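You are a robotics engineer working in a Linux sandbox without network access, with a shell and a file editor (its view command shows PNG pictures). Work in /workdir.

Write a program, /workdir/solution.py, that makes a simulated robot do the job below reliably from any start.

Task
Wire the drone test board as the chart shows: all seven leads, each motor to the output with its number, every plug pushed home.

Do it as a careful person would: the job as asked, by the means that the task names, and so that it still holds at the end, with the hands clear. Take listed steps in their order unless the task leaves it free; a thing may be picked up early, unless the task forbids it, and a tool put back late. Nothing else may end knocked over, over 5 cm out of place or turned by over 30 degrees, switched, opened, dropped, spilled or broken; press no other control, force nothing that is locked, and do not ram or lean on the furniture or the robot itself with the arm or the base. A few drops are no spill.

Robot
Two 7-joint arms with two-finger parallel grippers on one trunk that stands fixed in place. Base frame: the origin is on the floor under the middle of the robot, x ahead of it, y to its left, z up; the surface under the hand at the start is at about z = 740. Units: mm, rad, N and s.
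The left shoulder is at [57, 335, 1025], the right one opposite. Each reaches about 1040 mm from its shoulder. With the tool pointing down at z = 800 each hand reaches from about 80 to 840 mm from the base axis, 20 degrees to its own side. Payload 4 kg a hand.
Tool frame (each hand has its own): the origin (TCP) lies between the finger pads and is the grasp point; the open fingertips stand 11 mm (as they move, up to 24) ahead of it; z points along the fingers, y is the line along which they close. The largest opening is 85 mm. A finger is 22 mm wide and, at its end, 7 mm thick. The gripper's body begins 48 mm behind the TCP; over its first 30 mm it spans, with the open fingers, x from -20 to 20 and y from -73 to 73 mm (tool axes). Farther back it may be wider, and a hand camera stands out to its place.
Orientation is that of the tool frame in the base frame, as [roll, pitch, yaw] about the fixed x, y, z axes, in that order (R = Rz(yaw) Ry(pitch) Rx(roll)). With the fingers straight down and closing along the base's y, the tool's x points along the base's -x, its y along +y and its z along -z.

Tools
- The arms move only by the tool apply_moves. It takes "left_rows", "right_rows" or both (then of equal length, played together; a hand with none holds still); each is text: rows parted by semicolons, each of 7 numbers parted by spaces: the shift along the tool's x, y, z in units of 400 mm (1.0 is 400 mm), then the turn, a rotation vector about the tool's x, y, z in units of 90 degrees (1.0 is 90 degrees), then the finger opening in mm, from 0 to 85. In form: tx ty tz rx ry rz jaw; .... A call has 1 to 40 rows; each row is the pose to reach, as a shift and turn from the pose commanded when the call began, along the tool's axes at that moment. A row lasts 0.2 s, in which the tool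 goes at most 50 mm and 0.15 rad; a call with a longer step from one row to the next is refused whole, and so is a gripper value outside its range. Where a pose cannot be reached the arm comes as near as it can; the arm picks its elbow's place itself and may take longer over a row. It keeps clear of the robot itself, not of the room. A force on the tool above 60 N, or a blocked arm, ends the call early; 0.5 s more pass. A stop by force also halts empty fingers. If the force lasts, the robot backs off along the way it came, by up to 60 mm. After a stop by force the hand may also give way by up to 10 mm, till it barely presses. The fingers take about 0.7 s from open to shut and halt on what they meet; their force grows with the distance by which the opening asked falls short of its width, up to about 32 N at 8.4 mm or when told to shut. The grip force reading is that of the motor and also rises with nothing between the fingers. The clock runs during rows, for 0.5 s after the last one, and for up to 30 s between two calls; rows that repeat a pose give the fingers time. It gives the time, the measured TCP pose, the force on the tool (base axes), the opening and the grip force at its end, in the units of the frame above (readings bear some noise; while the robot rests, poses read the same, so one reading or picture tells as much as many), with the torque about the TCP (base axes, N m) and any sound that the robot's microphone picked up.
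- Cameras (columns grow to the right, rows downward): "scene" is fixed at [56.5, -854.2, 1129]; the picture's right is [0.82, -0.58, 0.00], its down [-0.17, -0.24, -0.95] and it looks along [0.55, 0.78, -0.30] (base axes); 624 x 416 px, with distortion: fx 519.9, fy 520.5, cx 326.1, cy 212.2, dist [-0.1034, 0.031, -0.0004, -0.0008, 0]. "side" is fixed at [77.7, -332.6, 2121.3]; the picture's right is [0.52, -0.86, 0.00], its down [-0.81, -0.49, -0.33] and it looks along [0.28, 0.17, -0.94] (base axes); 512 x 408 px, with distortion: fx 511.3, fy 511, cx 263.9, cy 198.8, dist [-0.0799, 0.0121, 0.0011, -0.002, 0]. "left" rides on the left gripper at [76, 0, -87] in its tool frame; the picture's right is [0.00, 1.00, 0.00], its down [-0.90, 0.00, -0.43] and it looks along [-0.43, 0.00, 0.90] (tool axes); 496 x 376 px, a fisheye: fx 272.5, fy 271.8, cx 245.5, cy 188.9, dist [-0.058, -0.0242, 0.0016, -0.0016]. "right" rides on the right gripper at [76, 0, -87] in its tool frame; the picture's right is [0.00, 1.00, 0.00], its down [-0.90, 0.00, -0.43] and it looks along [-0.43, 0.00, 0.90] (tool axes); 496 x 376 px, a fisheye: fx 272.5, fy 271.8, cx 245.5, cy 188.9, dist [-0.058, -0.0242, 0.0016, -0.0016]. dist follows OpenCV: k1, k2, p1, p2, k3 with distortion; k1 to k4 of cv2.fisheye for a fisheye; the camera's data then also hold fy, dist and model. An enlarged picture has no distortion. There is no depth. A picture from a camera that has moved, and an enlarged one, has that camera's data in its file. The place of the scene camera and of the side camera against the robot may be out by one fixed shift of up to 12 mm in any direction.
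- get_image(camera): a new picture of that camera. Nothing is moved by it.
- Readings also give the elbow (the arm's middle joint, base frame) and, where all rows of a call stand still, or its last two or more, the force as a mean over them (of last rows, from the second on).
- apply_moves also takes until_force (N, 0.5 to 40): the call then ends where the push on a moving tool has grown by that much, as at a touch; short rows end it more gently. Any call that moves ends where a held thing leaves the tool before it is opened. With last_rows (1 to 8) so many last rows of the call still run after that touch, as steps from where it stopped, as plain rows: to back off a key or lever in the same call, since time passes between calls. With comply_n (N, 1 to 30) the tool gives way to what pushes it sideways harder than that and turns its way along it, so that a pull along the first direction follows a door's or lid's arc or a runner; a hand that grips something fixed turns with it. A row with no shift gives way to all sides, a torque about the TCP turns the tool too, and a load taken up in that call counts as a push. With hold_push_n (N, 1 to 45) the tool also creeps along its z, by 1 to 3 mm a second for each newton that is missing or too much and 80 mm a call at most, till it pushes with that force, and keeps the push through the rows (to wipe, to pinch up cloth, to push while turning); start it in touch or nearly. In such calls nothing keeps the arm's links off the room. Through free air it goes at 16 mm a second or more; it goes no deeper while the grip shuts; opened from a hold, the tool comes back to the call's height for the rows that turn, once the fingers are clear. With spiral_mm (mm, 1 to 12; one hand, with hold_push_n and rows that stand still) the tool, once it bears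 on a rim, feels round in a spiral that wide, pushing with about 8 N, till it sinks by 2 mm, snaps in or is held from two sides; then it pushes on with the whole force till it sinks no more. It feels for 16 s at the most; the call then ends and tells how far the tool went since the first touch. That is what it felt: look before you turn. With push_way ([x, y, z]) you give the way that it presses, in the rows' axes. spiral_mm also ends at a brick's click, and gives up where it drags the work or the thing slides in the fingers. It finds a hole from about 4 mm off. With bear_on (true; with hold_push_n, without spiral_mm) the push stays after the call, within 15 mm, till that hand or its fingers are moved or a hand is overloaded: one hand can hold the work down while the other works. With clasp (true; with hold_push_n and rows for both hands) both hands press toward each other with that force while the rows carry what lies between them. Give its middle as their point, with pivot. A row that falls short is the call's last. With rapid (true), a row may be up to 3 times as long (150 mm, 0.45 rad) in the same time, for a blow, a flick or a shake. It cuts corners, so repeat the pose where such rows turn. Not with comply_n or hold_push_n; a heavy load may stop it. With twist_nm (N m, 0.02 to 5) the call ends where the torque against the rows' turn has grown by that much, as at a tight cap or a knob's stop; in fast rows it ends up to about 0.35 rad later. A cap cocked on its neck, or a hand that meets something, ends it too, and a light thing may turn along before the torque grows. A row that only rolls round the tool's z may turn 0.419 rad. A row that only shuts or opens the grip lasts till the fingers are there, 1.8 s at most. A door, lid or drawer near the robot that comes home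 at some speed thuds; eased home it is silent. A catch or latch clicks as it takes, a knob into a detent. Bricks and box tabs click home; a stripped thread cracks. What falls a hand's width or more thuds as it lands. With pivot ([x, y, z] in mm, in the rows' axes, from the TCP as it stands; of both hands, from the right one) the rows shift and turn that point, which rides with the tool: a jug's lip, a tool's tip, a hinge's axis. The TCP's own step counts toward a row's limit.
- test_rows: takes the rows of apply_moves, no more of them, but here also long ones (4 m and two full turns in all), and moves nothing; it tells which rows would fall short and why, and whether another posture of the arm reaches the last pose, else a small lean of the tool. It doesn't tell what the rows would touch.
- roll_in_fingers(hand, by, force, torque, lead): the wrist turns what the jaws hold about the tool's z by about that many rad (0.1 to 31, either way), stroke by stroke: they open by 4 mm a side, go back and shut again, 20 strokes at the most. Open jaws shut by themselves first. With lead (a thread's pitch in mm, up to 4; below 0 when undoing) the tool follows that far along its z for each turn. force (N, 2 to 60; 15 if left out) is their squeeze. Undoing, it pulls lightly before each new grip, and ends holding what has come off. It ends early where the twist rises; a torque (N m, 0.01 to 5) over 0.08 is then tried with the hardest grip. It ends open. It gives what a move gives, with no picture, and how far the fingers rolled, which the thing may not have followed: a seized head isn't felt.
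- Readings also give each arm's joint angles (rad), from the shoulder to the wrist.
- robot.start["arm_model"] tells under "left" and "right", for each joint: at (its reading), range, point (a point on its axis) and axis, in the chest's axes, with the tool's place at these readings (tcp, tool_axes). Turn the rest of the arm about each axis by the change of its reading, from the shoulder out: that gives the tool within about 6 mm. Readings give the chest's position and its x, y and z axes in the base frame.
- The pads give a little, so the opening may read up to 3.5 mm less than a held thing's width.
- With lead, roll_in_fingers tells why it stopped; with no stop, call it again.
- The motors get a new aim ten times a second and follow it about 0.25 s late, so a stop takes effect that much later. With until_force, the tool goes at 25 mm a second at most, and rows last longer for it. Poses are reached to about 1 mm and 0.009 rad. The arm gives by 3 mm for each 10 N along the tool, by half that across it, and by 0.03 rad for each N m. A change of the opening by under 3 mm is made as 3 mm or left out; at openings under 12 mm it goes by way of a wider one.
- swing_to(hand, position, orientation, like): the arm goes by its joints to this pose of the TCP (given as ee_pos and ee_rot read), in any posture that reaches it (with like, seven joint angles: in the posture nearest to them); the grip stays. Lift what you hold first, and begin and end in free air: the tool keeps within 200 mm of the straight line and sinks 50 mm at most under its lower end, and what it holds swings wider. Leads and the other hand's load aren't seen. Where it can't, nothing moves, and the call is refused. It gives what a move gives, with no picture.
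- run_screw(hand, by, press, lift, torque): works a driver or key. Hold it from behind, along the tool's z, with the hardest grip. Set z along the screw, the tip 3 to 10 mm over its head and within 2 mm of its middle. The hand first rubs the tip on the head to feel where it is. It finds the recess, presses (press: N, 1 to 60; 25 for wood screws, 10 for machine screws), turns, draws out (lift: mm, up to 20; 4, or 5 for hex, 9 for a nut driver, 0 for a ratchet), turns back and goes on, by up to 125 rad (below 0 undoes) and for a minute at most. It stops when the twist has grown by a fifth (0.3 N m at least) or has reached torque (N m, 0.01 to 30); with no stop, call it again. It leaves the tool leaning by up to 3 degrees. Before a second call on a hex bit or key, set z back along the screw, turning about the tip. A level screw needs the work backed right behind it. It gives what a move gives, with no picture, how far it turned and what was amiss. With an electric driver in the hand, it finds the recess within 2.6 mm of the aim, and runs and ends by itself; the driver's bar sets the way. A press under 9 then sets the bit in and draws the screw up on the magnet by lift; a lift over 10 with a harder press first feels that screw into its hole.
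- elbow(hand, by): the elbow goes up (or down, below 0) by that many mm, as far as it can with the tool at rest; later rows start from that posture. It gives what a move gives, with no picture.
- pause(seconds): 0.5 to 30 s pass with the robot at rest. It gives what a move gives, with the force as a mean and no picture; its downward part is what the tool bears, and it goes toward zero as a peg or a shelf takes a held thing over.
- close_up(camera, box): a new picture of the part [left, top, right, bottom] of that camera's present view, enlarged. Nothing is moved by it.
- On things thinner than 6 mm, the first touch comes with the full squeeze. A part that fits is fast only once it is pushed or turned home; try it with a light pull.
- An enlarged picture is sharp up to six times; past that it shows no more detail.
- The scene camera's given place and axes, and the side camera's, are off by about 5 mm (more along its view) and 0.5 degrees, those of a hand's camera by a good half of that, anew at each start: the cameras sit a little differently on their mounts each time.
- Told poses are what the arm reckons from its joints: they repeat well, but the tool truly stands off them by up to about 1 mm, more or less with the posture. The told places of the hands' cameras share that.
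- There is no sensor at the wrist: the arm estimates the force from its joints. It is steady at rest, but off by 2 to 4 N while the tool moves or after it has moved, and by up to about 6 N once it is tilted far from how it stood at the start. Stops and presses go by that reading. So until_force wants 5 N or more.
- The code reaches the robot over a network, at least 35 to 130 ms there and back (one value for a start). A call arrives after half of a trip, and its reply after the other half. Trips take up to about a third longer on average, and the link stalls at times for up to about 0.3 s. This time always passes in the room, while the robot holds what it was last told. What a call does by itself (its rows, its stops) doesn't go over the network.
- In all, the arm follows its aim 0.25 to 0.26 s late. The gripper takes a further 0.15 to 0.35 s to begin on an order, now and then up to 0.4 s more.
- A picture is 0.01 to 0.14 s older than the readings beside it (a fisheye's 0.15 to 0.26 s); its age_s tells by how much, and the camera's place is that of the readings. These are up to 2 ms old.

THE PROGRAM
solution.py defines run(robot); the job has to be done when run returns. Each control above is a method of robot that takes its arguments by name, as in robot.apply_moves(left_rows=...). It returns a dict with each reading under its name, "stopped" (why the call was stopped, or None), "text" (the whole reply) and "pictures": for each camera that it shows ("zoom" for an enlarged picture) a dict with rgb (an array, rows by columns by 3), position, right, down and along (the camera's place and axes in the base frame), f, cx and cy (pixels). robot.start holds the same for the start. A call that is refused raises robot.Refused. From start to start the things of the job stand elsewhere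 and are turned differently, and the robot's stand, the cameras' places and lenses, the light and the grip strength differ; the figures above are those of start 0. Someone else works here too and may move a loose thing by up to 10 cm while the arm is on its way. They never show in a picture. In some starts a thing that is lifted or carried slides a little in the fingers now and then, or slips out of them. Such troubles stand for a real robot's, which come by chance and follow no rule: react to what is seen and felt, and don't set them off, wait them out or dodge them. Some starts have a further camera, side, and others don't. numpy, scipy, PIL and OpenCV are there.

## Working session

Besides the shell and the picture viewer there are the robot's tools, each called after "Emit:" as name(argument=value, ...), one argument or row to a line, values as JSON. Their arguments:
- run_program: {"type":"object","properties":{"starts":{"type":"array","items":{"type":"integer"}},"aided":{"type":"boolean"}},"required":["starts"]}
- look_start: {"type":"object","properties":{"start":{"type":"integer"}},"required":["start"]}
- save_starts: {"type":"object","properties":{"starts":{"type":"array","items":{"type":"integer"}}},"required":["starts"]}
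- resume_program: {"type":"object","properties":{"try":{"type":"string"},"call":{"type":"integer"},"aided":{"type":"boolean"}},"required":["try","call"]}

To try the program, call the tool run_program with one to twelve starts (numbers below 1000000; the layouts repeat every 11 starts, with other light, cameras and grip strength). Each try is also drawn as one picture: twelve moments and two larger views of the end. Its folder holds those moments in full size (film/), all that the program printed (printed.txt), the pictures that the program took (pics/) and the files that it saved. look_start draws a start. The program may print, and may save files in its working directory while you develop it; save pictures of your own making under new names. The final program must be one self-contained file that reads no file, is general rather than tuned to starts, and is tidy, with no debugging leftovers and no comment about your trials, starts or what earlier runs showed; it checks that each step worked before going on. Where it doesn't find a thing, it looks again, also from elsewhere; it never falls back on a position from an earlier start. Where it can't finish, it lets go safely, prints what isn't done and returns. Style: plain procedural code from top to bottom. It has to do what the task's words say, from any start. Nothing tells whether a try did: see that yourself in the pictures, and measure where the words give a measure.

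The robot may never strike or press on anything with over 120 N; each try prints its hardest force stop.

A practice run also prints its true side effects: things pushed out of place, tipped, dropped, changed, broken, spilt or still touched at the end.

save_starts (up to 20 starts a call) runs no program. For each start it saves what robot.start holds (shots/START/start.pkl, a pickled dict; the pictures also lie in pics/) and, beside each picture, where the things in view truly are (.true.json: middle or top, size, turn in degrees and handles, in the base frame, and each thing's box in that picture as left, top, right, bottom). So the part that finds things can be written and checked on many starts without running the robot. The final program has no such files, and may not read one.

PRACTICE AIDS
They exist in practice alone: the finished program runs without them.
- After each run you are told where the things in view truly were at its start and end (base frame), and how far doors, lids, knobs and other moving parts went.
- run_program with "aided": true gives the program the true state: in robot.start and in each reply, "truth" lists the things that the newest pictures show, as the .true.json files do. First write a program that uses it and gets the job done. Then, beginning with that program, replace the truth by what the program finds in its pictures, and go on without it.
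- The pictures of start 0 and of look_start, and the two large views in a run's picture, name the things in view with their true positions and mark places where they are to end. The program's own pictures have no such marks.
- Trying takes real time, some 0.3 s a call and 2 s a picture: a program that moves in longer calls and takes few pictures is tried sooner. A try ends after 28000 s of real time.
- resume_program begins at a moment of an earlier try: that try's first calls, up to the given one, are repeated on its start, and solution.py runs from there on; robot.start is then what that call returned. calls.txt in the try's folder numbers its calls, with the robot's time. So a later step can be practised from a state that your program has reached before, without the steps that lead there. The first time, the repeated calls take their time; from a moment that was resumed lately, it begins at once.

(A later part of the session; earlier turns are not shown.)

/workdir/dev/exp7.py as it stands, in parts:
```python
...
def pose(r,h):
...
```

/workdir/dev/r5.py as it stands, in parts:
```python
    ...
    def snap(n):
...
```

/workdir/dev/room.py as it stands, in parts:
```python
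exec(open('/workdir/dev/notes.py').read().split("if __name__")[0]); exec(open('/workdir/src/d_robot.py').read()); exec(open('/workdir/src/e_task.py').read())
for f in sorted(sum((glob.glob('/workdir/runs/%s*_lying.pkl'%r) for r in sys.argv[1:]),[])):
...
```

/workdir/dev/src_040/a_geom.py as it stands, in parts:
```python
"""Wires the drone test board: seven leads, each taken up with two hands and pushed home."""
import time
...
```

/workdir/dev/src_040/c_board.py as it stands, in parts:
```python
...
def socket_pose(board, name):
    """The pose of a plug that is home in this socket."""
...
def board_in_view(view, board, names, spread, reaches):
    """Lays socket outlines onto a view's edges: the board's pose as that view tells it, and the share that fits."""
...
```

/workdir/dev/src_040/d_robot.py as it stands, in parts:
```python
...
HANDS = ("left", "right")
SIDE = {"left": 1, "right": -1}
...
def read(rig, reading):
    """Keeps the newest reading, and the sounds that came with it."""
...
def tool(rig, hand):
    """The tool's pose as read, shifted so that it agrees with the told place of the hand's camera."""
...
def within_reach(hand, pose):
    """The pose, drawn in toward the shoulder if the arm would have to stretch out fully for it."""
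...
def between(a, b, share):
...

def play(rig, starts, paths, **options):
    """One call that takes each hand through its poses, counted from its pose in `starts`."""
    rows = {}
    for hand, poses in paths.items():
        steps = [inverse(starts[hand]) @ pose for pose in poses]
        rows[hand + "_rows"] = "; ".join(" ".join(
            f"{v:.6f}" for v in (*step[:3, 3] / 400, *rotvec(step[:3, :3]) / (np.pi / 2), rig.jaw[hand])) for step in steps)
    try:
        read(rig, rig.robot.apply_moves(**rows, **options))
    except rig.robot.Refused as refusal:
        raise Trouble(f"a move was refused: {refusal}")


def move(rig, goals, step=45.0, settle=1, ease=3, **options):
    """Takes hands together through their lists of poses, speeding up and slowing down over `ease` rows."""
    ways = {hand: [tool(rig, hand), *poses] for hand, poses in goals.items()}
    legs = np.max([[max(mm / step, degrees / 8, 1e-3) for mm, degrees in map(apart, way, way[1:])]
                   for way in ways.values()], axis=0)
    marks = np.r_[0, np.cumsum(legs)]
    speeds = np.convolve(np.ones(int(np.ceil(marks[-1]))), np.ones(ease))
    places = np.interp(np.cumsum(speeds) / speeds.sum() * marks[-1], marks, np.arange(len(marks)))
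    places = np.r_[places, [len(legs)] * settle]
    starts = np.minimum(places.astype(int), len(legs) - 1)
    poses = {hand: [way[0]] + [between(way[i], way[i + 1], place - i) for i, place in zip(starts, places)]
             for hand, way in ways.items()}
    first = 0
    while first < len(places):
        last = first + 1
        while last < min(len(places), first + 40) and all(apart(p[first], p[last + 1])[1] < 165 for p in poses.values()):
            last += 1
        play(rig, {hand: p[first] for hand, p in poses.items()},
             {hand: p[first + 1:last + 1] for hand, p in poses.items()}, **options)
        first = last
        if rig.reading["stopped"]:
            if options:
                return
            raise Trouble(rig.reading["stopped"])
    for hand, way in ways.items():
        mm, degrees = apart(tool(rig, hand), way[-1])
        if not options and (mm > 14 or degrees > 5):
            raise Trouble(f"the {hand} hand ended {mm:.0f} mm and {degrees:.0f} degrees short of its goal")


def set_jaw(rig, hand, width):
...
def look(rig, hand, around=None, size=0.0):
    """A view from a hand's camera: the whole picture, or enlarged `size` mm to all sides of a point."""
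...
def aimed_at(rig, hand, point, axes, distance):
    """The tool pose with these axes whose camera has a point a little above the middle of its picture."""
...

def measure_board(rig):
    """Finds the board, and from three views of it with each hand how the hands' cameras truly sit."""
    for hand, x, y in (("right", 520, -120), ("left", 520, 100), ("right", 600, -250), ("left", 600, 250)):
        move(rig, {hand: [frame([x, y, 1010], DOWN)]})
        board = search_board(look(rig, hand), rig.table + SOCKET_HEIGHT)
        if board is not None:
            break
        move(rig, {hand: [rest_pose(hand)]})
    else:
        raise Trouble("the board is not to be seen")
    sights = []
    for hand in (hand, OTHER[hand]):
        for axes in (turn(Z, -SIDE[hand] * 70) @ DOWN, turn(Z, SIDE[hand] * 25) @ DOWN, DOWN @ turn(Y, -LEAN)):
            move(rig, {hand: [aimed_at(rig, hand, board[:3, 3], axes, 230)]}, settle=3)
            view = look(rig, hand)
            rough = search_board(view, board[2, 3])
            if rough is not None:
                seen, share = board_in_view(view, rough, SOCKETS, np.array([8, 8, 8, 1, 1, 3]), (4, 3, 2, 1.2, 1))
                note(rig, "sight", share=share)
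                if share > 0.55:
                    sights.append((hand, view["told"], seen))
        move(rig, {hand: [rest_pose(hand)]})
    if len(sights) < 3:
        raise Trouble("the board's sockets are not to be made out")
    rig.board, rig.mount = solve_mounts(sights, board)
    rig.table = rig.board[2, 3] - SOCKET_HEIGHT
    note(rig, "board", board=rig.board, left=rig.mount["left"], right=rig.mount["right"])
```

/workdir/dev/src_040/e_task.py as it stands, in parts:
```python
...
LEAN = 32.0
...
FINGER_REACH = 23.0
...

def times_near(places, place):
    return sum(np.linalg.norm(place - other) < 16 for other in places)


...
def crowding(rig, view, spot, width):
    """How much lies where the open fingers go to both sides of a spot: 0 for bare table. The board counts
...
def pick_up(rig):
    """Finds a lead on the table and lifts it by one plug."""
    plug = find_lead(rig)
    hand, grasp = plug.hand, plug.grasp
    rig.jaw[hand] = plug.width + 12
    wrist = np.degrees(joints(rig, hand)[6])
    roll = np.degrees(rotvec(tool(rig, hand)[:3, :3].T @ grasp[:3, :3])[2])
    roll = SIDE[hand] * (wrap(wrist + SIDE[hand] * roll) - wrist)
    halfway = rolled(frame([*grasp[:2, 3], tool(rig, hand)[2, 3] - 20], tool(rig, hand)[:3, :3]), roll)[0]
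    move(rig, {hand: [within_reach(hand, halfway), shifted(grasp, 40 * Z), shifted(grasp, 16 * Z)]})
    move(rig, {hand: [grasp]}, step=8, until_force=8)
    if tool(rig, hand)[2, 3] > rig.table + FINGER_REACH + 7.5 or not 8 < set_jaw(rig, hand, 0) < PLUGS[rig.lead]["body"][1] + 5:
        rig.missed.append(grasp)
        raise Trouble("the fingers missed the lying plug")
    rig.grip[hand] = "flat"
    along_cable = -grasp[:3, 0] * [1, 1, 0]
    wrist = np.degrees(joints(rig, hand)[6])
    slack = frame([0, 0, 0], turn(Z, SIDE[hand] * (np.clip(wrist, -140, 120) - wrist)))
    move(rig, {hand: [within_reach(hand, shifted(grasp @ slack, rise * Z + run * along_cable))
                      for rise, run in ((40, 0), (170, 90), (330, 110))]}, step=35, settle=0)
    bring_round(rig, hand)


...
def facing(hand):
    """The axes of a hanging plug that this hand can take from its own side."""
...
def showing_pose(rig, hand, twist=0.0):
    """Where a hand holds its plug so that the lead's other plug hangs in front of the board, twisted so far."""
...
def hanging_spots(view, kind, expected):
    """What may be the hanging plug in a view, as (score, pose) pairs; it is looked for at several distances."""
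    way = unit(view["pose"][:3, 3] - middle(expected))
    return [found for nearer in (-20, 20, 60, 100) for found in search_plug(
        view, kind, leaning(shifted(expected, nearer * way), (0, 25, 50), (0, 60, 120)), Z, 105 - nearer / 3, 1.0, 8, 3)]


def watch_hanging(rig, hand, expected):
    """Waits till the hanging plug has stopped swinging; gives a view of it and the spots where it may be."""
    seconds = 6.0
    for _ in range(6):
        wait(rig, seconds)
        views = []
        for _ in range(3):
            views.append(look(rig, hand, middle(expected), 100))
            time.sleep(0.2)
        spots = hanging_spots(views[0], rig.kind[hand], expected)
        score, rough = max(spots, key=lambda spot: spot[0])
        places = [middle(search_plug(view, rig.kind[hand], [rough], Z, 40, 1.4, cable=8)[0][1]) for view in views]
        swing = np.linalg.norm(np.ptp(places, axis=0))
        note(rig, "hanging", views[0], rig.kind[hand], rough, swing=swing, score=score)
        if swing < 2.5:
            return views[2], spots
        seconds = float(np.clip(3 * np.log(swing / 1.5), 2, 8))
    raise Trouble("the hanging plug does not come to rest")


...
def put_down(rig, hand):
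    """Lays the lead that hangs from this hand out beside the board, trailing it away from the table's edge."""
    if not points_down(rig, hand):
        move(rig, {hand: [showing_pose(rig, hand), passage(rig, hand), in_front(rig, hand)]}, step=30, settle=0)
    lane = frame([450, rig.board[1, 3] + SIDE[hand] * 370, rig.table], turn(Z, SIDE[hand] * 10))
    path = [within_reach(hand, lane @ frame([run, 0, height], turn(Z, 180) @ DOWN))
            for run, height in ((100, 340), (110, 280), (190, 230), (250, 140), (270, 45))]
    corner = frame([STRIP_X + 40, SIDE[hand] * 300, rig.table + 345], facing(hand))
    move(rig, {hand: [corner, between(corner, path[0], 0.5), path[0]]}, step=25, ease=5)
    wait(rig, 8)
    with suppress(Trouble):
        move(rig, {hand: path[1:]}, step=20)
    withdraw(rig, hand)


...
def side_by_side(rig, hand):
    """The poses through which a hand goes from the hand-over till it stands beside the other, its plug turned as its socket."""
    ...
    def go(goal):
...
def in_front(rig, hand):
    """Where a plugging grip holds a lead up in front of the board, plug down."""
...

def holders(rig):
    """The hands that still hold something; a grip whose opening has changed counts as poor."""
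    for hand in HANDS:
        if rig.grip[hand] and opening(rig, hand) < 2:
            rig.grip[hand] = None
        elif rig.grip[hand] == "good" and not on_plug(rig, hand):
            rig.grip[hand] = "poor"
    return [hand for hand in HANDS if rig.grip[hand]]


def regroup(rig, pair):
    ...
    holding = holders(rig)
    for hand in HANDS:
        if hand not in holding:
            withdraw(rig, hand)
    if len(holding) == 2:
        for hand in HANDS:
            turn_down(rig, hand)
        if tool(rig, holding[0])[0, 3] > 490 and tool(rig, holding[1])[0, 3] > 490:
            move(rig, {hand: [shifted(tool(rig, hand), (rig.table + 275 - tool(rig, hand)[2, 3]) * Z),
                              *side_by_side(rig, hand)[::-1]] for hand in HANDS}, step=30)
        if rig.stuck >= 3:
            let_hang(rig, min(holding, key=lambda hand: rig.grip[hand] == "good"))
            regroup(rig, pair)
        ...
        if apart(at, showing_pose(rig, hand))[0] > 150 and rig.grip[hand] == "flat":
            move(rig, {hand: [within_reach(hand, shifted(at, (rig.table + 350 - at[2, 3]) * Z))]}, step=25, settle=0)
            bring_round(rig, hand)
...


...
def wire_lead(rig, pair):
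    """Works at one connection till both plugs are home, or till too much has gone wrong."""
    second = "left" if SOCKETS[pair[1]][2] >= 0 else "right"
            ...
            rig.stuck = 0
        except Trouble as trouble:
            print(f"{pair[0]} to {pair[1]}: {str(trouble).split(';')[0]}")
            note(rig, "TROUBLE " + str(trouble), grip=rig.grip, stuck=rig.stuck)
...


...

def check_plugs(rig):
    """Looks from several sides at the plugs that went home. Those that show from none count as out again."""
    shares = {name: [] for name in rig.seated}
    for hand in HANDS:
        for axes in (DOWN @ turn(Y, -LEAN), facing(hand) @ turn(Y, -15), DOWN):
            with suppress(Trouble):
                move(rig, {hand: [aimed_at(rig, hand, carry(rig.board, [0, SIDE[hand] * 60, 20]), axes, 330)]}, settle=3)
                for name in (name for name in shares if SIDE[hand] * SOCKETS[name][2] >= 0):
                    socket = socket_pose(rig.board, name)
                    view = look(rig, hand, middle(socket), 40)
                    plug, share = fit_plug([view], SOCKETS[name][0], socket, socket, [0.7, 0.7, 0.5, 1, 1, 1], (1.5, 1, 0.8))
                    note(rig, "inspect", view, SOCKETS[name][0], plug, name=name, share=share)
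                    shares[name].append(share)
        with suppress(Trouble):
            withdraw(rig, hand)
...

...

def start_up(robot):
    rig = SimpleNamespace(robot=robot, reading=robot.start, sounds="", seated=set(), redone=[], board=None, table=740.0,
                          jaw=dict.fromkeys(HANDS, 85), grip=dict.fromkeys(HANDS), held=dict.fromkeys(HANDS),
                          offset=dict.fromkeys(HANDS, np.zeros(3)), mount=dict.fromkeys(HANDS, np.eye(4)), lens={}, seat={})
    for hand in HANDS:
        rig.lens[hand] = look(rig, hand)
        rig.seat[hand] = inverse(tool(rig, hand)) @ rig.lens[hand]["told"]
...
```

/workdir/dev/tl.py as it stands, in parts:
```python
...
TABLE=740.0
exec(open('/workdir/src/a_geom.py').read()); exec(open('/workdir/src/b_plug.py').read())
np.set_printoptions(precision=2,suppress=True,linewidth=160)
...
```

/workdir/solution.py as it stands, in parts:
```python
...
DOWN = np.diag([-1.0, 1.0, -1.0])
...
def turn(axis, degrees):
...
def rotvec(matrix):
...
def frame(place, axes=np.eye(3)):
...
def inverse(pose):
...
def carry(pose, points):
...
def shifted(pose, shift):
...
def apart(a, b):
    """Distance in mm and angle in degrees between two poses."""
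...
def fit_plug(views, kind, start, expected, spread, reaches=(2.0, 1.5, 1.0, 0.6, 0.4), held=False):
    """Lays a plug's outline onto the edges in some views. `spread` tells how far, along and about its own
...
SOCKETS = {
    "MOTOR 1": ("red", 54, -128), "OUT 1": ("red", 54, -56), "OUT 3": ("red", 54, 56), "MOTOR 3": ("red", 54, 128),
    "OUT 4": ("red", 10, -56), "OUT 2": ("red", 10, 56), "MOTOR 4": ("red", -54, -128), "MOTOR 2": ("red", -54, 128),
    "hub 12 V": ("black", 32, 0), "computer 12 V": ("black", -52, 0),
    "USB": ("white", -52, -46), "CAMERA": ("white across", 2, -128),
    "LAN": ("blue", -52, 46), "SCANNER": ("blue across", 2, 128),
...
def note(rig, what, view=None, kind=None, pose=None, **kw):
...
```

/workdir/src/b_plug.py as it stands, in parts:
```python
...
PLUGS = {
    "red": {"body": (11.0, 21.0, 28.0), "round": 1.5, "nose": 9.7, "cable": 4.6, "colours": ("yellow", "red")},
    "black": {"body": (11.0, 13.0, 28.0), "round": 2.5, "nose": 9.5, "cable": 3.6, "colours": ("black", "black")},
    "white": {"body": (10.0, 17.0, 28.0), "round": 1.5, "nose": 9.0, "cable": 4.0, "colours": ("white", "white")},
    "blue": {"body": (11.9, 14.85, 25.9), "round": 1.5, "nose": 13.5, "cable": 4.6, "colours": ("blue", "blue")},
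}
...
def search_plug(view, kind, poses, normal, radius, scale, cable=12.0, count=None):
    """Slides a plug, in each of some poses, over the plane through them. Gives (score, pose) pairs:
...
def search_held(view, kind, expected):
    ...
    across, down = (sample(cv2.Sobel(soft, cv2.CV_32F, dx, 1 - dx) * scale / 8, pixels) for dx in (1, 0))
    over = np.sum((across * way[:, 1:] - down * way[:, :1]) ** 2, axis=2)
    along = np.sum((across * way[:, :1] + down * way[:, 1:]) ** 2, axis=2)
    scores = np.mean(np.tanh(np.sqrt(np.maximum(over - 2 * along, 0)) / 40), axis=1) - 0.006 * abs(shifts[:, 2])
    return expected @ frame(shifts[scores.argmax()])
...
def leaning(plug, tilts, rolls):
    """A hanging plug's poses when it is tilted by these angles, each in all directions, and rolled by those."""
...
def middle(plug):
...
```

```bash
cd /workdir; python3 - <<'E'
def sub(p,a,b):
    s=open(p).read(); assert s.count(a)==1,(p,a,s.count(a)); open(p,'w').write(s.replace(a,b))
sub('src/a_geom.py','"""Wires the drone test board: seven leads, each taken up with two hands and pushed home."""',
'''"""Wires the drone test board as its chart shows.

The hands' cameras find the board and then, lead by lead, a plug on the table. One hand lifts the lead, the hands
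take turns at its hanging end till each holds one plug from behind, and both plugs are pushed in till they snap.
After a mishap the job goes on from what the hands still hold. At the end every plug is looked at once more.
Lengths are in mm, angles in degrees, poses 4 x 4 matrices.
"""''')
# measure_board moves to the job's section
s=open('src/d_robot.py').read(); i=s.index('\n\ndef measure_board'); mb=s[i:].strip('\n'); open('src/d_robot.py','w').write(s[:i])
sub('src/e_task.py','def holders(rig):',mb+'\n\n\ndef holders(rig):')
sub('src/e_task.py','''        score, rough = max(spots, key=lambda spot: spot[0])
''','''        _, rough = max(spots, key=lambda spot: spot[0])
''')
sub('src/e_task.py','rough, swing=swing, score=score)','rough, swing=swing, score=_)')
sub('src/e_task.py','''                    plug, share = fit_plug([view], SOCKETS[name][0], socket, socket, [0.7, 0.7, 0.5, 1, 1, 1], (1.5, 1, 0.8))
                    note(rig, "inspect", view, SOCKETS[name][0], plug, name=name, share=share)''',
'''                    _, share = fit_plug([view], SOCKETS[name][0], socket, socket, [0.7, 0.7, 0.5, 1, 1, 1], (1.5, 1, 0.8))
                    note(rig, "inspect", view, SOCKETS[name][0], _, name=name, share=share)''')
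sub('src/e_task.py','''    """Works at one connection till both plugs are home, or till too much has gone wrong."""''',
'''    """Works at one connection till both plugs are home, or till too much has gone wrong. `rig.stuck` grows with
    each mishap that changes nothing; from 3 on, the lead is put down and taken up afresh."""''')
sub('src/e_task.py','''        except Trouble as trouble:
            print(f"{pair[0]} to''','''        except (Trouble, ValueError) as trouble:
            print(f"{pair[0]} to''')
sub('src/e_task.py','''def start_up(robot):
''','''def start_up(robot):
    """What the program knows as it goes: the newest reading, the board and its filled sockets, and for each hand
    the opening asked, its grip, the held plug's pose in it and the data of its camera."""
''')
E
cat > final.sh <<'E'
#!/bin/sh
cd /workdir; cat src/[a-e]_*.py | grep -v -E '^\s*note\(rig' > solution.py; python3 dev/lint.py solution.py
E
chmod +x final.sh
cat > dev/lint.py <<'E'
import ast,sys,builtins,symtable,re
src=open(sys.argv[1]).read(); t=ast.parse(src)
loads={n.id for n in ast.walk(t) if isinstance(n,ast.Name) and isinstance(n.ctx,ast.Load)}
top=set()
for n in t.body:
    if isinstance(n,(ast.FunctionDef,ast.ClassDef)): top.add(n.name)
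    elif isinstance(n,(ast.Import,ast.ImportFrom)): top|={(a.asname or a.name) for a in n.names}
    else: top|={m.id for m in ast.walk(n) if isinstance(m,ast.Name) and isinstance(m.ctx,ast.Store)}
print('unused top:',sorted(top-loads))
def walk(s):
    for y in s.get_symbols():
        if y.is_global() and y.is_referenced() and y.get_name() not in top and not hasattr(builtins,y.get_name()): print('undefined',s.get_name(),y.get_name())
    for c in s.get_children(): walk(c)
walk(symtable.symtable(src,'s','exec'))
for f in t.body:
    if isinstance(f,ast.FunctionDef):
        L={n.id for n in ast.walk(f) if isinstance(n,ast.Name) and isinstance(n.ctx,ast.Load)}
        S={n.id for n in ast.walk(f) if isinstance(n,ast.Name) and isinstance(n.ctx,ast.Store)}|{a.arg for a in ast.walk(f) if isinstance(a,ast.arg)}
        if S-L-{'_'}: print('unused in',f.name,S-L-{'_'})
        sh=S&top
        if sh: print('shadows in',f.name,sh)
A=set(re.findall(r'rig\.(\w+)',src)); print('rig fields',sorted(A))
print('lines',src.count('\n'),'over 120:',[(i+1,len(l)) for i,l in enumerate(src.split('\n')) if len(l)>120])
E
./final.sh; grep -n -i -E "note|debug|trial|earlier run|TODO" solution.py
```

```text
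unused top: []
shadows in search_held {'over'}
shadows in pick_up {'run'}
shadows in put_down {'run'}
rig fields ['board', 'grip', 'held', 'jaw', 'kind', 'lead', 'lens', 'missed', 'mount', 'offset', 'reading', 'redone', 'robot', 'seat', 'seated', 'socket', 'sounds', 'stuck', 'table', 'visited']
lines 1447 over 120: [(307, 125), (382, 121), (458, 122), (581, 124), (603, 121), (629, 124), (745, 122), (783, 124), (832, 128), (883, 125), (926, 121), (949, 131), (1006, 121), (1080, 134), (1123, 128), (1130, 127), (1145, 128), (1174, 124), (1246, 122), (1250, 134), (1384, 121), (1396, 121), (1400, 122), (1419, 124)]
```

```bash
cd /workdir; awk 'length>120 {print FILENAME":"FNR": "$0}' src/[a-e]_*.py | grep -v "note(rig"
```

```text
src/b_plug.py:166:     return [(float(scores[i][row, column]), shifted(poses[i], axes[:, :2] @ (np.array([column, row]) - span + half) / scale))
src/b_plug.py:241:     ways = [turn(turn(Z, way) @ X, tilt) for tilt in tilts for way in np.linspace(0, 360, 1 + tilt // 4, endpoint=False)]
src/c_board.py:41:     pairs = [(point + [x, y, 0], way) for kind, x, y in map(SOCKETS.get, names) for point, way in shapes[kind.split()[0]]]
src/d_robot.py:67:             f"{v:.6f}" for v in (*step[:3, 3] / 400, *rotvec(step[:3, :3]) / (np.pi / 2), rig.jaw[hand])) for step in steps)
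src/d_robot.py:89:         while last < min(len(places), first + 40) and all(apart(p[first], p[last + 1])[1] < 165 for p in poses.values()):
src/d_robot.py:115:     """The elbow's place on its circle round the line from shoulder to wrist, upward and outward, and the circle's slope."""
src/e_task.py:36:     found = [(score, middle(plug)) for score, plug in search_plug(view, rig.lead, poses, Z, 300, 0.8, cable=22, count=10)]
src/e_task.py:76:     crowded = {(x, y): crowding(rig, view, centre @ frame([x, y, 0]), width) for x in range(-16, 21, 4) for y in (-4, 0, 4)}
src/e_task.py:126:     if tool(rig, hand)[2, 3] > rig.table + FINGER_REACH + 7.5 or not 8 < set_jaw(rig, hand, 0) < PLUGS[rig.lead]["body"][1] + 5:
src/e_task.py:177:     """A plugging grip whose plug points upward but for a tilt toward a bearing, counted from the plug that hangs from it."""
src/e_task.py:220:         view, kind, leaning(shifted(expected, nearer * way), (0, 25, 50), (0, 60, 120)), Z, 105 - nearer / 3, 1.0, 8, 3)]
src/e_task.py:244:     """Where the spots of the newest (view, spots) pair cross those of earlier ones: the best three (place, earlier view) pairs."""
src/e_task.py:304:     """Takes hold of a plug that hangs askew from a bend in its cable, bends the taut cable the other way and lets go."""
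src/e_task.py:380:         move(rig, {hand: [shifted(showing_pose(rig, hand), -20 * Z)], other: [shifted(between(tool(rig, other), goal, 0.5), 20 * Z)]},
src/e_task.py:423:     """The poses through which a hand goes from the hand-over till it stands beside the other, its plug turned as its socket."""
src/e_task.py:430:     """Pushes the held plug straight into a socket, step by step, and eases off. Tells whether it snapped, and the gap left."""
src/e_task.py:446:         aim = go(frame(lever + shift, Rotation.from_rotvec(0.6 * np.clip(tilt, -0.03, 0.03)).as_matrix()) @ frame(-lever) @ aim)
src/e_task.py:478:         seen, share = board_in_view(view, rig.board, [name], np.array([0.65, 0.65, 0.7, 0.1, 0.1, 0.3]), (1.5, 1, 0.6, 0.4))
src/e_task.py:552:     """Lifts the lead that hangs from a plugging grip clear of the board, brings it to the front and turns the plug up."""
src/e_task.py:556:         move(rig, {hand: [within_reach(hand, shifted(at, (rig.table + 400 - at[2, 3]) * Z)), in_front(rig, hand)]}, step=25, settle=0)
src/e_task.py:693:             aside = [frame([600, rig.board[1, 3] + SIDE[hand] * 370, z], at[:3, :3]) for z in (at[2, 3], rig.table + 90)]
src/e_task.py:705:                 move(rig, {hand: [aimed_at(rig, hand, carry(rig.board, [0, SIDE[hand] * 60, 20]), axes, 330)]}, settle=3)
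src/e_task.py:709:                     _, share = fit_plug([view], SOCKETS[name][0], socket, socket, [0.7, 0.7, 0.5, 1, 1, 1], (1.5, 1, 0.8))
src/e_task.py:729:                           offset=dict.fromkeys(HANDS, np.zeros(3)), mount=dict.fromkeys(HANDS, np.eye(4)), lens={}, seat={})
```

```bash
cd /workdir; python3 - <<'E'
def sub(p,a,b):
    p='src/'+p; s=open(p).read(); assert s.count(a)==1,(p,a,s.count(a)); open(p,'w').write(s.replace(a,b))
B,C,D,T='b_plug.py','c_board.py','d_robot.py','e_task.py'
sub(B,'''    return [(float(scores[i][row, column]), shifted(poses[i], axes[:, :2] @ (np.array([column, row]) - span + half) / scale))
''','''    return [(float(scores[i][row, column]),
             shifted(poses[i], axes[:, :2] @ (np.array([column, row]) - span + half) / scale))
''')
sub(B,'''    ways = [turn(turn(Z, way) @ X, tilt) for tilt in tilts for way in np.linspace(0, 360, 1 + tilt // 4, endpoint=False)]
''','''    ways = [turn(turn(Z, way) @ X, tilt)
            for tilt in tilts for way in np.linspace(0, 360, 1 + tilt // 4, endpoint=False)]
''')
sub(B,'''    over = np.sum((across * way[:, 1:] - down * way[:, :1]) ** 2, axis=2)
''','''    athwart = np.sum((across * way[:, 1:] - down * way[:, :1]) ** 2, axis=2)
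''')
sub(B,'np.maximum(over - 2 * along, 0)','np.maximum(athwart - 2 * along, 0)')
sub(C,'''    pairs = [(point + [x, y, 0], way) for kind, x, y in map(SOCKETS.get, names) for point, way in shapes[kind.split()[0]]]
''','''    pairs = [(point + [x, y, 0], way)
             for kind, x, y in map(SOCKETS.get, names) for point, way in shapes[kind.split()[0]]]
''')
sub(D,'''def play(rig, starts, paths, **options):
    """One call that takes each hand through its poses, counted from its pose in `starts`."""
    rows = {}
    for hand, poses in paths.items():
        steps = [inverse(starts[hand]) @ pose for pose in poses]
        rows[hand + "_rows"] = "; ".join(" ".join(
            f"{v:.6f}" for v in (*step[:3, 3] / 400, *rotvec(step[:3, :3]) / (np.pi / 2), rig.jaw[hand])) for step in steps)
''','''def as_row(step, jaw):
    return " ".join(f"{v:.6f}" for v in (*step[:3, 3] / 400, *rotvec(step[:3, :3]) / (np.pi / 2), jaw))


def play(rig, starts, paths, **options):
    """One call that takes each hand through its poses, counted from its pose in `starts`."""
    rows = {hand + "_rows": "; ".join(as_row(inverse(starts[hand]) @ pose, rig.jaw[hand]) for pose in poses)
            for hand, poses in paths.items()}
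''')
sub(D,'''        last = first + 1
        while last < min(len(places), first + 40) and all(apart(p[first], p[last + 1])[1] < 165 for p in poses.values()):
''','''        last, limit = first + 1, min(len(places), first + 40)
        while last < limit and all(apart(p[first], p[last + 1])[1] < 165 for p in poses.values()):
''')
sub(D,'''"""The elbow's place on its circle round the line from shoulder to wrist, upward and outward, and the circle's slope."""''',
'''"""Where the elbow is, upward and outward, on its circle round the shoulder-wrist line, and the circle's slope."""''')
sub(T,'''    found = [(score, middle(plug)) for score, plug in search_plug(view, rig.lead, poses, Z, 300, 0.8, cable=22, count=10)]
''','''    found = [(score, middle(plug))
             for score, plug in search_plug(view, rig.lead, poses, Z, 300, 0.8, cable=22, count=10)]
''')
sub(T,'''    crowded = {(x, y): crowding(rig, view, centre @ frame([x, y, 0]), width) for x in range(-16, 21, 4) for y in (-4, 0, 4)}
''','''    crowded = {(x, y): crowding(rig, view, centre @ frame([x, y, 0]), width)
               for x in range(-16, 21, 4) for y in (-4, 0, 4)}
''')
sub(T,'''    if tool(rig, hand)[2, 3] > rig.table + FINGER_REACH + 7.5 or not 8 < set_jaw(rig, hand, 0) < PLUGS[rig.lead]["body"][1] + 5:
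''','''    low_enough = tool(rig, hand)[2, 3] <= rig.table + FINGER_REACH + 7.5
    if not (low_enough and 8 < set_jaw(rig, hand, 0) < PLUGS[rig.lead]["body"][1] + 5):
''')
sub(T,'''shifted(grasp @ slack, rise * Z + run * along_cable))
                      for rise, run in''','''shifted(grasp @ slack, rise * Z + ahead * along_cable))
                      for rise, ahead in''')
sub(T,'''lane @ frame([run, 0, height], turn(Z, 180) @ DOWN))
            for run, height in''','''lane @ frame([ahead, 0, height], turn(Z, 180) @ DOWN))
            for ahead, height in''')
sub(T,'''"""A plugging grip whose plug points upward but for a tilt toward a bearing, counted from the plug that hangs from it."""''',
'''"""A plugging grip whose plug points upward but for a tilt toward a bearing, counted from the hanging plug."""''')
sub(T,'''    return [found for nearer in (-20, 20, 60, 100) for found in search_plug(
        view, kind, leaning(shifted(expected, nearer * way), (0, 25, 50), (0, 60, 120)), Z, 105 - nearer / 3, 1.0, 8, 3)]
''','''    spots = []
    for nearer in (-20, 20, 60, 100):
        poses = leaning(shifted(expected, nearer * way), (0, 25, 50), (0, 60, 120))
        spots += search_plug(view, kind, poses, Z, 105 - nearer / 3, 1.0, cable=8, count=3)
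    return spots
''')
sub(T,'''"""Where the spots of the newest (view, spots) pair cross those of earlier ones: the best three (place, earlier view) pairs."""''',
'''"""Where the spots of the newest (view, spots) pair cross earlier ones: the best three (place, earlier view)."""''')
sub(T,'''"""Takes hold of a plug that hangs askew from a bend in its cable, bends the taut cable the other way and lets go."""''',
'''"""Takes a plug that hangs askew from a bend in its cable, bends the taut cable the other way and lets go."""''')
sub(T,'''        move(rig, {hand: [shifted(showing_pose(rig, hand), -20 * Z)], other: [shifted(between(tool(rig, other), goal, 0.5), 20 * Z)]},
             settle=0)
''','''        move(rig, {hand: [shifted(showing_pose(rig, hand), -20 * Z)],
                   other: [shifted(between(tool(rig, other), goal, 0.5), 20 * Z)]}, settle=0)
''')
sub(T,'''"""The poses through which a hand goes from the hand-over till it stands beside the other, its plug turned as its socket."""''',
'''"""A hand's poses from the hand-over till it stands beside the other, its plug turned as its socket."""''')
sub(T,'''"""Pushes the held plug straight into a socket, step by step, and eases off. Tells whether it snapped, and the gap left."""''',
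'''"""Pushes the held plug straight into a socket, step by step, feeling for the hole if it bears on the rim,
    and eases off. Tells whether it snapped, and the gap left."""''')
sub(T,'''        aim = go(frame(lever + shift, Rotation.from_rotvec(0.6 * np.clip(tilt, -0.03, 0.03)).as_matrix()) @ frame(-lever) @ aim)
''','''        righting = Rotation.from_rotvec(0.6 * np.clip(tilt, -0.03, 0.03)).as_matrix()
        aim = go(frame(lever + shift, righting) @ frame(-lever) @ aim)
''')
sub(T,'''        seen, share = board_in_view(view, rig.board, [name], np.array([0.65, 0.65, 0.7, 0.1, 0.1, 0.3]), (1.5, 1, 0.6, 0.4))
''','''        spread = np.array([0.65, 0.65, 0.7, 0.1, 0.1, 0.3])
        seen, share = board_in_view(view, rig.board, [name], spread, (1.5, 1, 0.6, 0.4))
''')
sub(T,'''"""Lifts the lead that hangs from a plugging grip clear of the board, brings it to the front and turns the plug up."""''',
'''"""Lifts the lead in a plugging grip clear of the board, brings it to the front and turns the plug up."""''')
sub(T,'''        move(rig, {hand: [within_reach(hand, shifted(at, (rig.table + 400 - at[2, 3]) * Z)), in_front(rig, hand)]}, step=25, settle=0)
''','''        move(rig, {hand: [within_reach(hand, lifted(rig, at, 400)), in_front(rig, hand)]}, step=25, settle=0)
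''')
sub(T,'''move(rig, {hand: [within_reach(hand, shifted(at, (rig.table + 350 - at[2, 3]) * Z))]}, step=25, settle=0)''',
'''move(rig, {hand: [within_reach(hand, lifted(rig, at, 350))]}, step=25, settle=0)''')
sub(T,'''            move(rig, {hand: [shifted(tool(rig, hand), (rig.table + 275 - tool(rig, hand)[2, 3]) * Z),
                              *side_by_side(rig, hand)[::-1]] for hand in HANDS}, step=30)
''','''            move(rig, {hand: [lifted(rig, tool(rig, hand), 275), *side_by_side(rig, hand)[::-1]] for hand in HANDS},
                 step=30)
''')
sub(T,'''def times_near(places, place):''','''def lifted(rig, pose, height):
    """The pose straight over another, at this height above the table."""
    return shifted(pose, (rig.table + height - pose[2, 3]) * Z)


def times_near(places, place):''')
sub(T,'''            aside = [frame([600, rig.board[1, 3] + SIDE[hand] * 370, z], at[:3, :3]) for z in (at[2, 3], rig.table + 90)]
            move(rig, {hand: aside}, step=20, until_force=10)
''','''            aside = frame([600, rig.board[1, 3] + SIDE[hand] * 370, at[2, 3]], at[:3, :3])
            move(rig, {hand: [aside, lifted(rig, aside, 90)]}, step=20, until_force=10)
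''')
sub(T,'''def check_plugs(rig):
''','''def shown_home(rig, hand, name):
    """The share of a plug's outline that a hand's camera sees where it lies when the plug is home in this socket."""
    socket = socket_pose(rig.board, name)
    view = look(rig, hand, middle(socket), 40)
    _, share = fit_plug([view], SOCKETS[name][0], socket, socket, [0.7, 0.7, 0.5, 1, 1, 1], (1.5, 1, 0.8))
    note(rig, "inspect", view, SOCKETS[name][0], _, name=name, share=share)
    return share


def check_plugs(rig):
''')
sub(T,'''        for axes in (DOWN @ turn(Y, -LEAN), facing(hand) @ turn(Y, -15), DOWN):
            with suppress(Trouble):
                move(rig, {hand: [aimed_at(rig, hand, carry(rig.board, [0, SIDE[hand] * 60, 20]), axes, 330)]}, settle=3)
                for name in (name for name in shares if SIDE[hand] * SOCKETS[name][2] >= 0):
                    socket = socket_pose(rig.board, name)
                    view = look(rig, hand, middle(socket), 40)
                    _, share = fit_plug([view], SOCKETS[name][0], socket, socket, [0.7, 0.7, 0.5, 1, 1, 1], (1.5, 1, 0.8))
                    note(rig, "inspect", view, SOCKETS[name][0], _, name=name, share=share)
                    shares[name].append(share)
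''','''        own_half = carry(rig.board, [0, SIDE[hand] * 60, 20])
        for axes in (DOWN @ turn(Y, -LEAN), facing(hand) @ turn(Y, -15), DOWN):
            with suppress(Trouble):
                move(rig, {hand: [aimed_at(rig, hand, own_half, axes, 330)]}, settle=3)
                for name in shares:
                    if SIDE[hand] * SOCKETS[name][2] >= 0:
                        shares[name].append(shown_home(rig, hand, name))
''')
sub(T,'''    rig = SimpleNamespace(robot=robot, reading=robot.start, sounds="", seated=set(), redone=[], board=None, table=740.0,
                          jaw=dict.fromkeys(HANDS, 85), grip=dict.fromkeys(HANDS), held=dict.fromkeys(HANDS),
                          offset=dict.fromkeys(HANDS, np.zeros(3)), mount=dict.fromkeys(HANDS, np.eye(4)), lens={}, seat={})
''','''    rig = SimpleNamespace(
        robot=robot, reading=robot.start, sounds="", table=740.0, board=None, seated=set(), redone=[],
        jaw=dict.fromkeys(HANDS, 85), grip=dict.fromkeys(HANDS), held=dict.fromkeys(HANDS),
        offset=dict.fromkeys(HANDS, np.zeros(3)), mount=dict.fromkeys(HANDS, np.eye(4)), lens={}, seat={})
''')
E
./final.sh; grep -c "note" solution.py; tail -c 1500 solution.py; sed -n '/^def withdraw/,/^def on_board/p' solution.py
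```

```text
unused top: ['run']
rig fields ['board', 'grip', 'held', 'jaw', 'kind', 'lead', 'lens', 'missed', 'mount', 'offset', 'reading', 'redone', 'robot', 'seat', 'seated', 'socket', 'sounds', 'stuck', 'table', 'visited']
lines 1473 over 120: []
0
t goes: the newest reading, the board and its filled sockets, and for each hand
    the opening asked, its grip, the held plug's pose in it and the data of its camera."""
    rig = SimpleNamespace(
        robot=robot, reading=robot.start, sounds="", table=740.0, board=None, seated=set(), redone=[],
        jaw=dict.fromkeys(HANDS, 85), grip=dict.fromkeys(HANDS), held=dict.fromkeys(HANDS),
        offset=dict.fromkeys(HANDS, np.zeros(3)), mount=dict.fromkeys(HANDS, np.eye(4)), lens={}, seat={})
    for hand in HANDS:
        rig.lens[hand] = look(rig, hand)
        rig.seat[hand] = inverse(tool(rig, hand)) @ rig.lens[hand]["told"]
    return rig


def run(robot):
    rig = start_up(robot)
    for _ in range(3):
        try:
            for hand in HANDS:
                take_posture(rig, hand)
            measure_board(rig)
            break
        except Trouble as trouble:
            print(trouble)
    failures = dict.fromkeys(CHART, 0)
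    for _ in range(2 * len(CHART) if rig.board is not None else 0):
        pair = min(unfinished(rig), key=failures.get, default=None)
        if pair is None or failures[pair] > 1:
            break
        wire_lead(rig, pair)
        failures[pair] += pair in unfinished(rig)
        if "pop" in rig.sounds or not unfinished(rig):
            rig.sounds = ""
            check_plugs(rig)
    missing = [f"{a} to {b}" for a, b in unfinished(rig)]
    print("Not done: " + ", ".join(missing) if missing else "All seven leads are plugged in.")
def withdraw(rig, hand):
    """Opens a hand a little, draws it back from whatever is between its fingers and takes it to its place of rest."""
    rig.grip[hand] = None
    if opening(rig, hand) < 34:
        set_jaw(rig, hand, 35)
    if apart(tool(rig, hand), rest_pose(hand))[0] > 10:
        back = within_reach(hand, tool(rig, hand) @ frame([0, 0, -60]))
        with suppress(Trouble):
            move(rig, {hand: [back, within_reach(hand, shifted(back, max(990 - back[2, 3], 0) * Z))]}, settle=0)
    take_posture(rig, hand)
    unwind(rig, hand)
    move(rig, {hand: [rest_pose(hand)]}, settle=0)

# ---------------------------------------------------------------- taking a lead up
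# A plug is pushed in from the plugging grip: the fingers on its narrow sides, the tool leaning by LEAN
# from its axis so that the cable passes the gripper and the camera sees the pins. A lying plug can't
# be gripped so; a hanging one can. So one hand lifts the lead and the hands take turns at its hanging end.
# A hand's grip is None, "flat" (as taken from the table), "good" (the plugging grip) or "poor" (slid).

LEAN = 32.0
PLUGGING_GRIP = inverse(frame([0, 0, -19], turn(Y, -LEAN)) @ frame([0, 0, -13]))
FINGER_REACH = 23.0
STRIP_X = 445.0
STANDBY = 140.0
OVER_LEADS = 190.0
TWISTS = (-45.0, 70.0)


def on_board(rig, points):
```

```bash
cd /workdir; cp -r src dev/src_041; cp solution.py dev/clean_041.py
```

```text
(no output)
```

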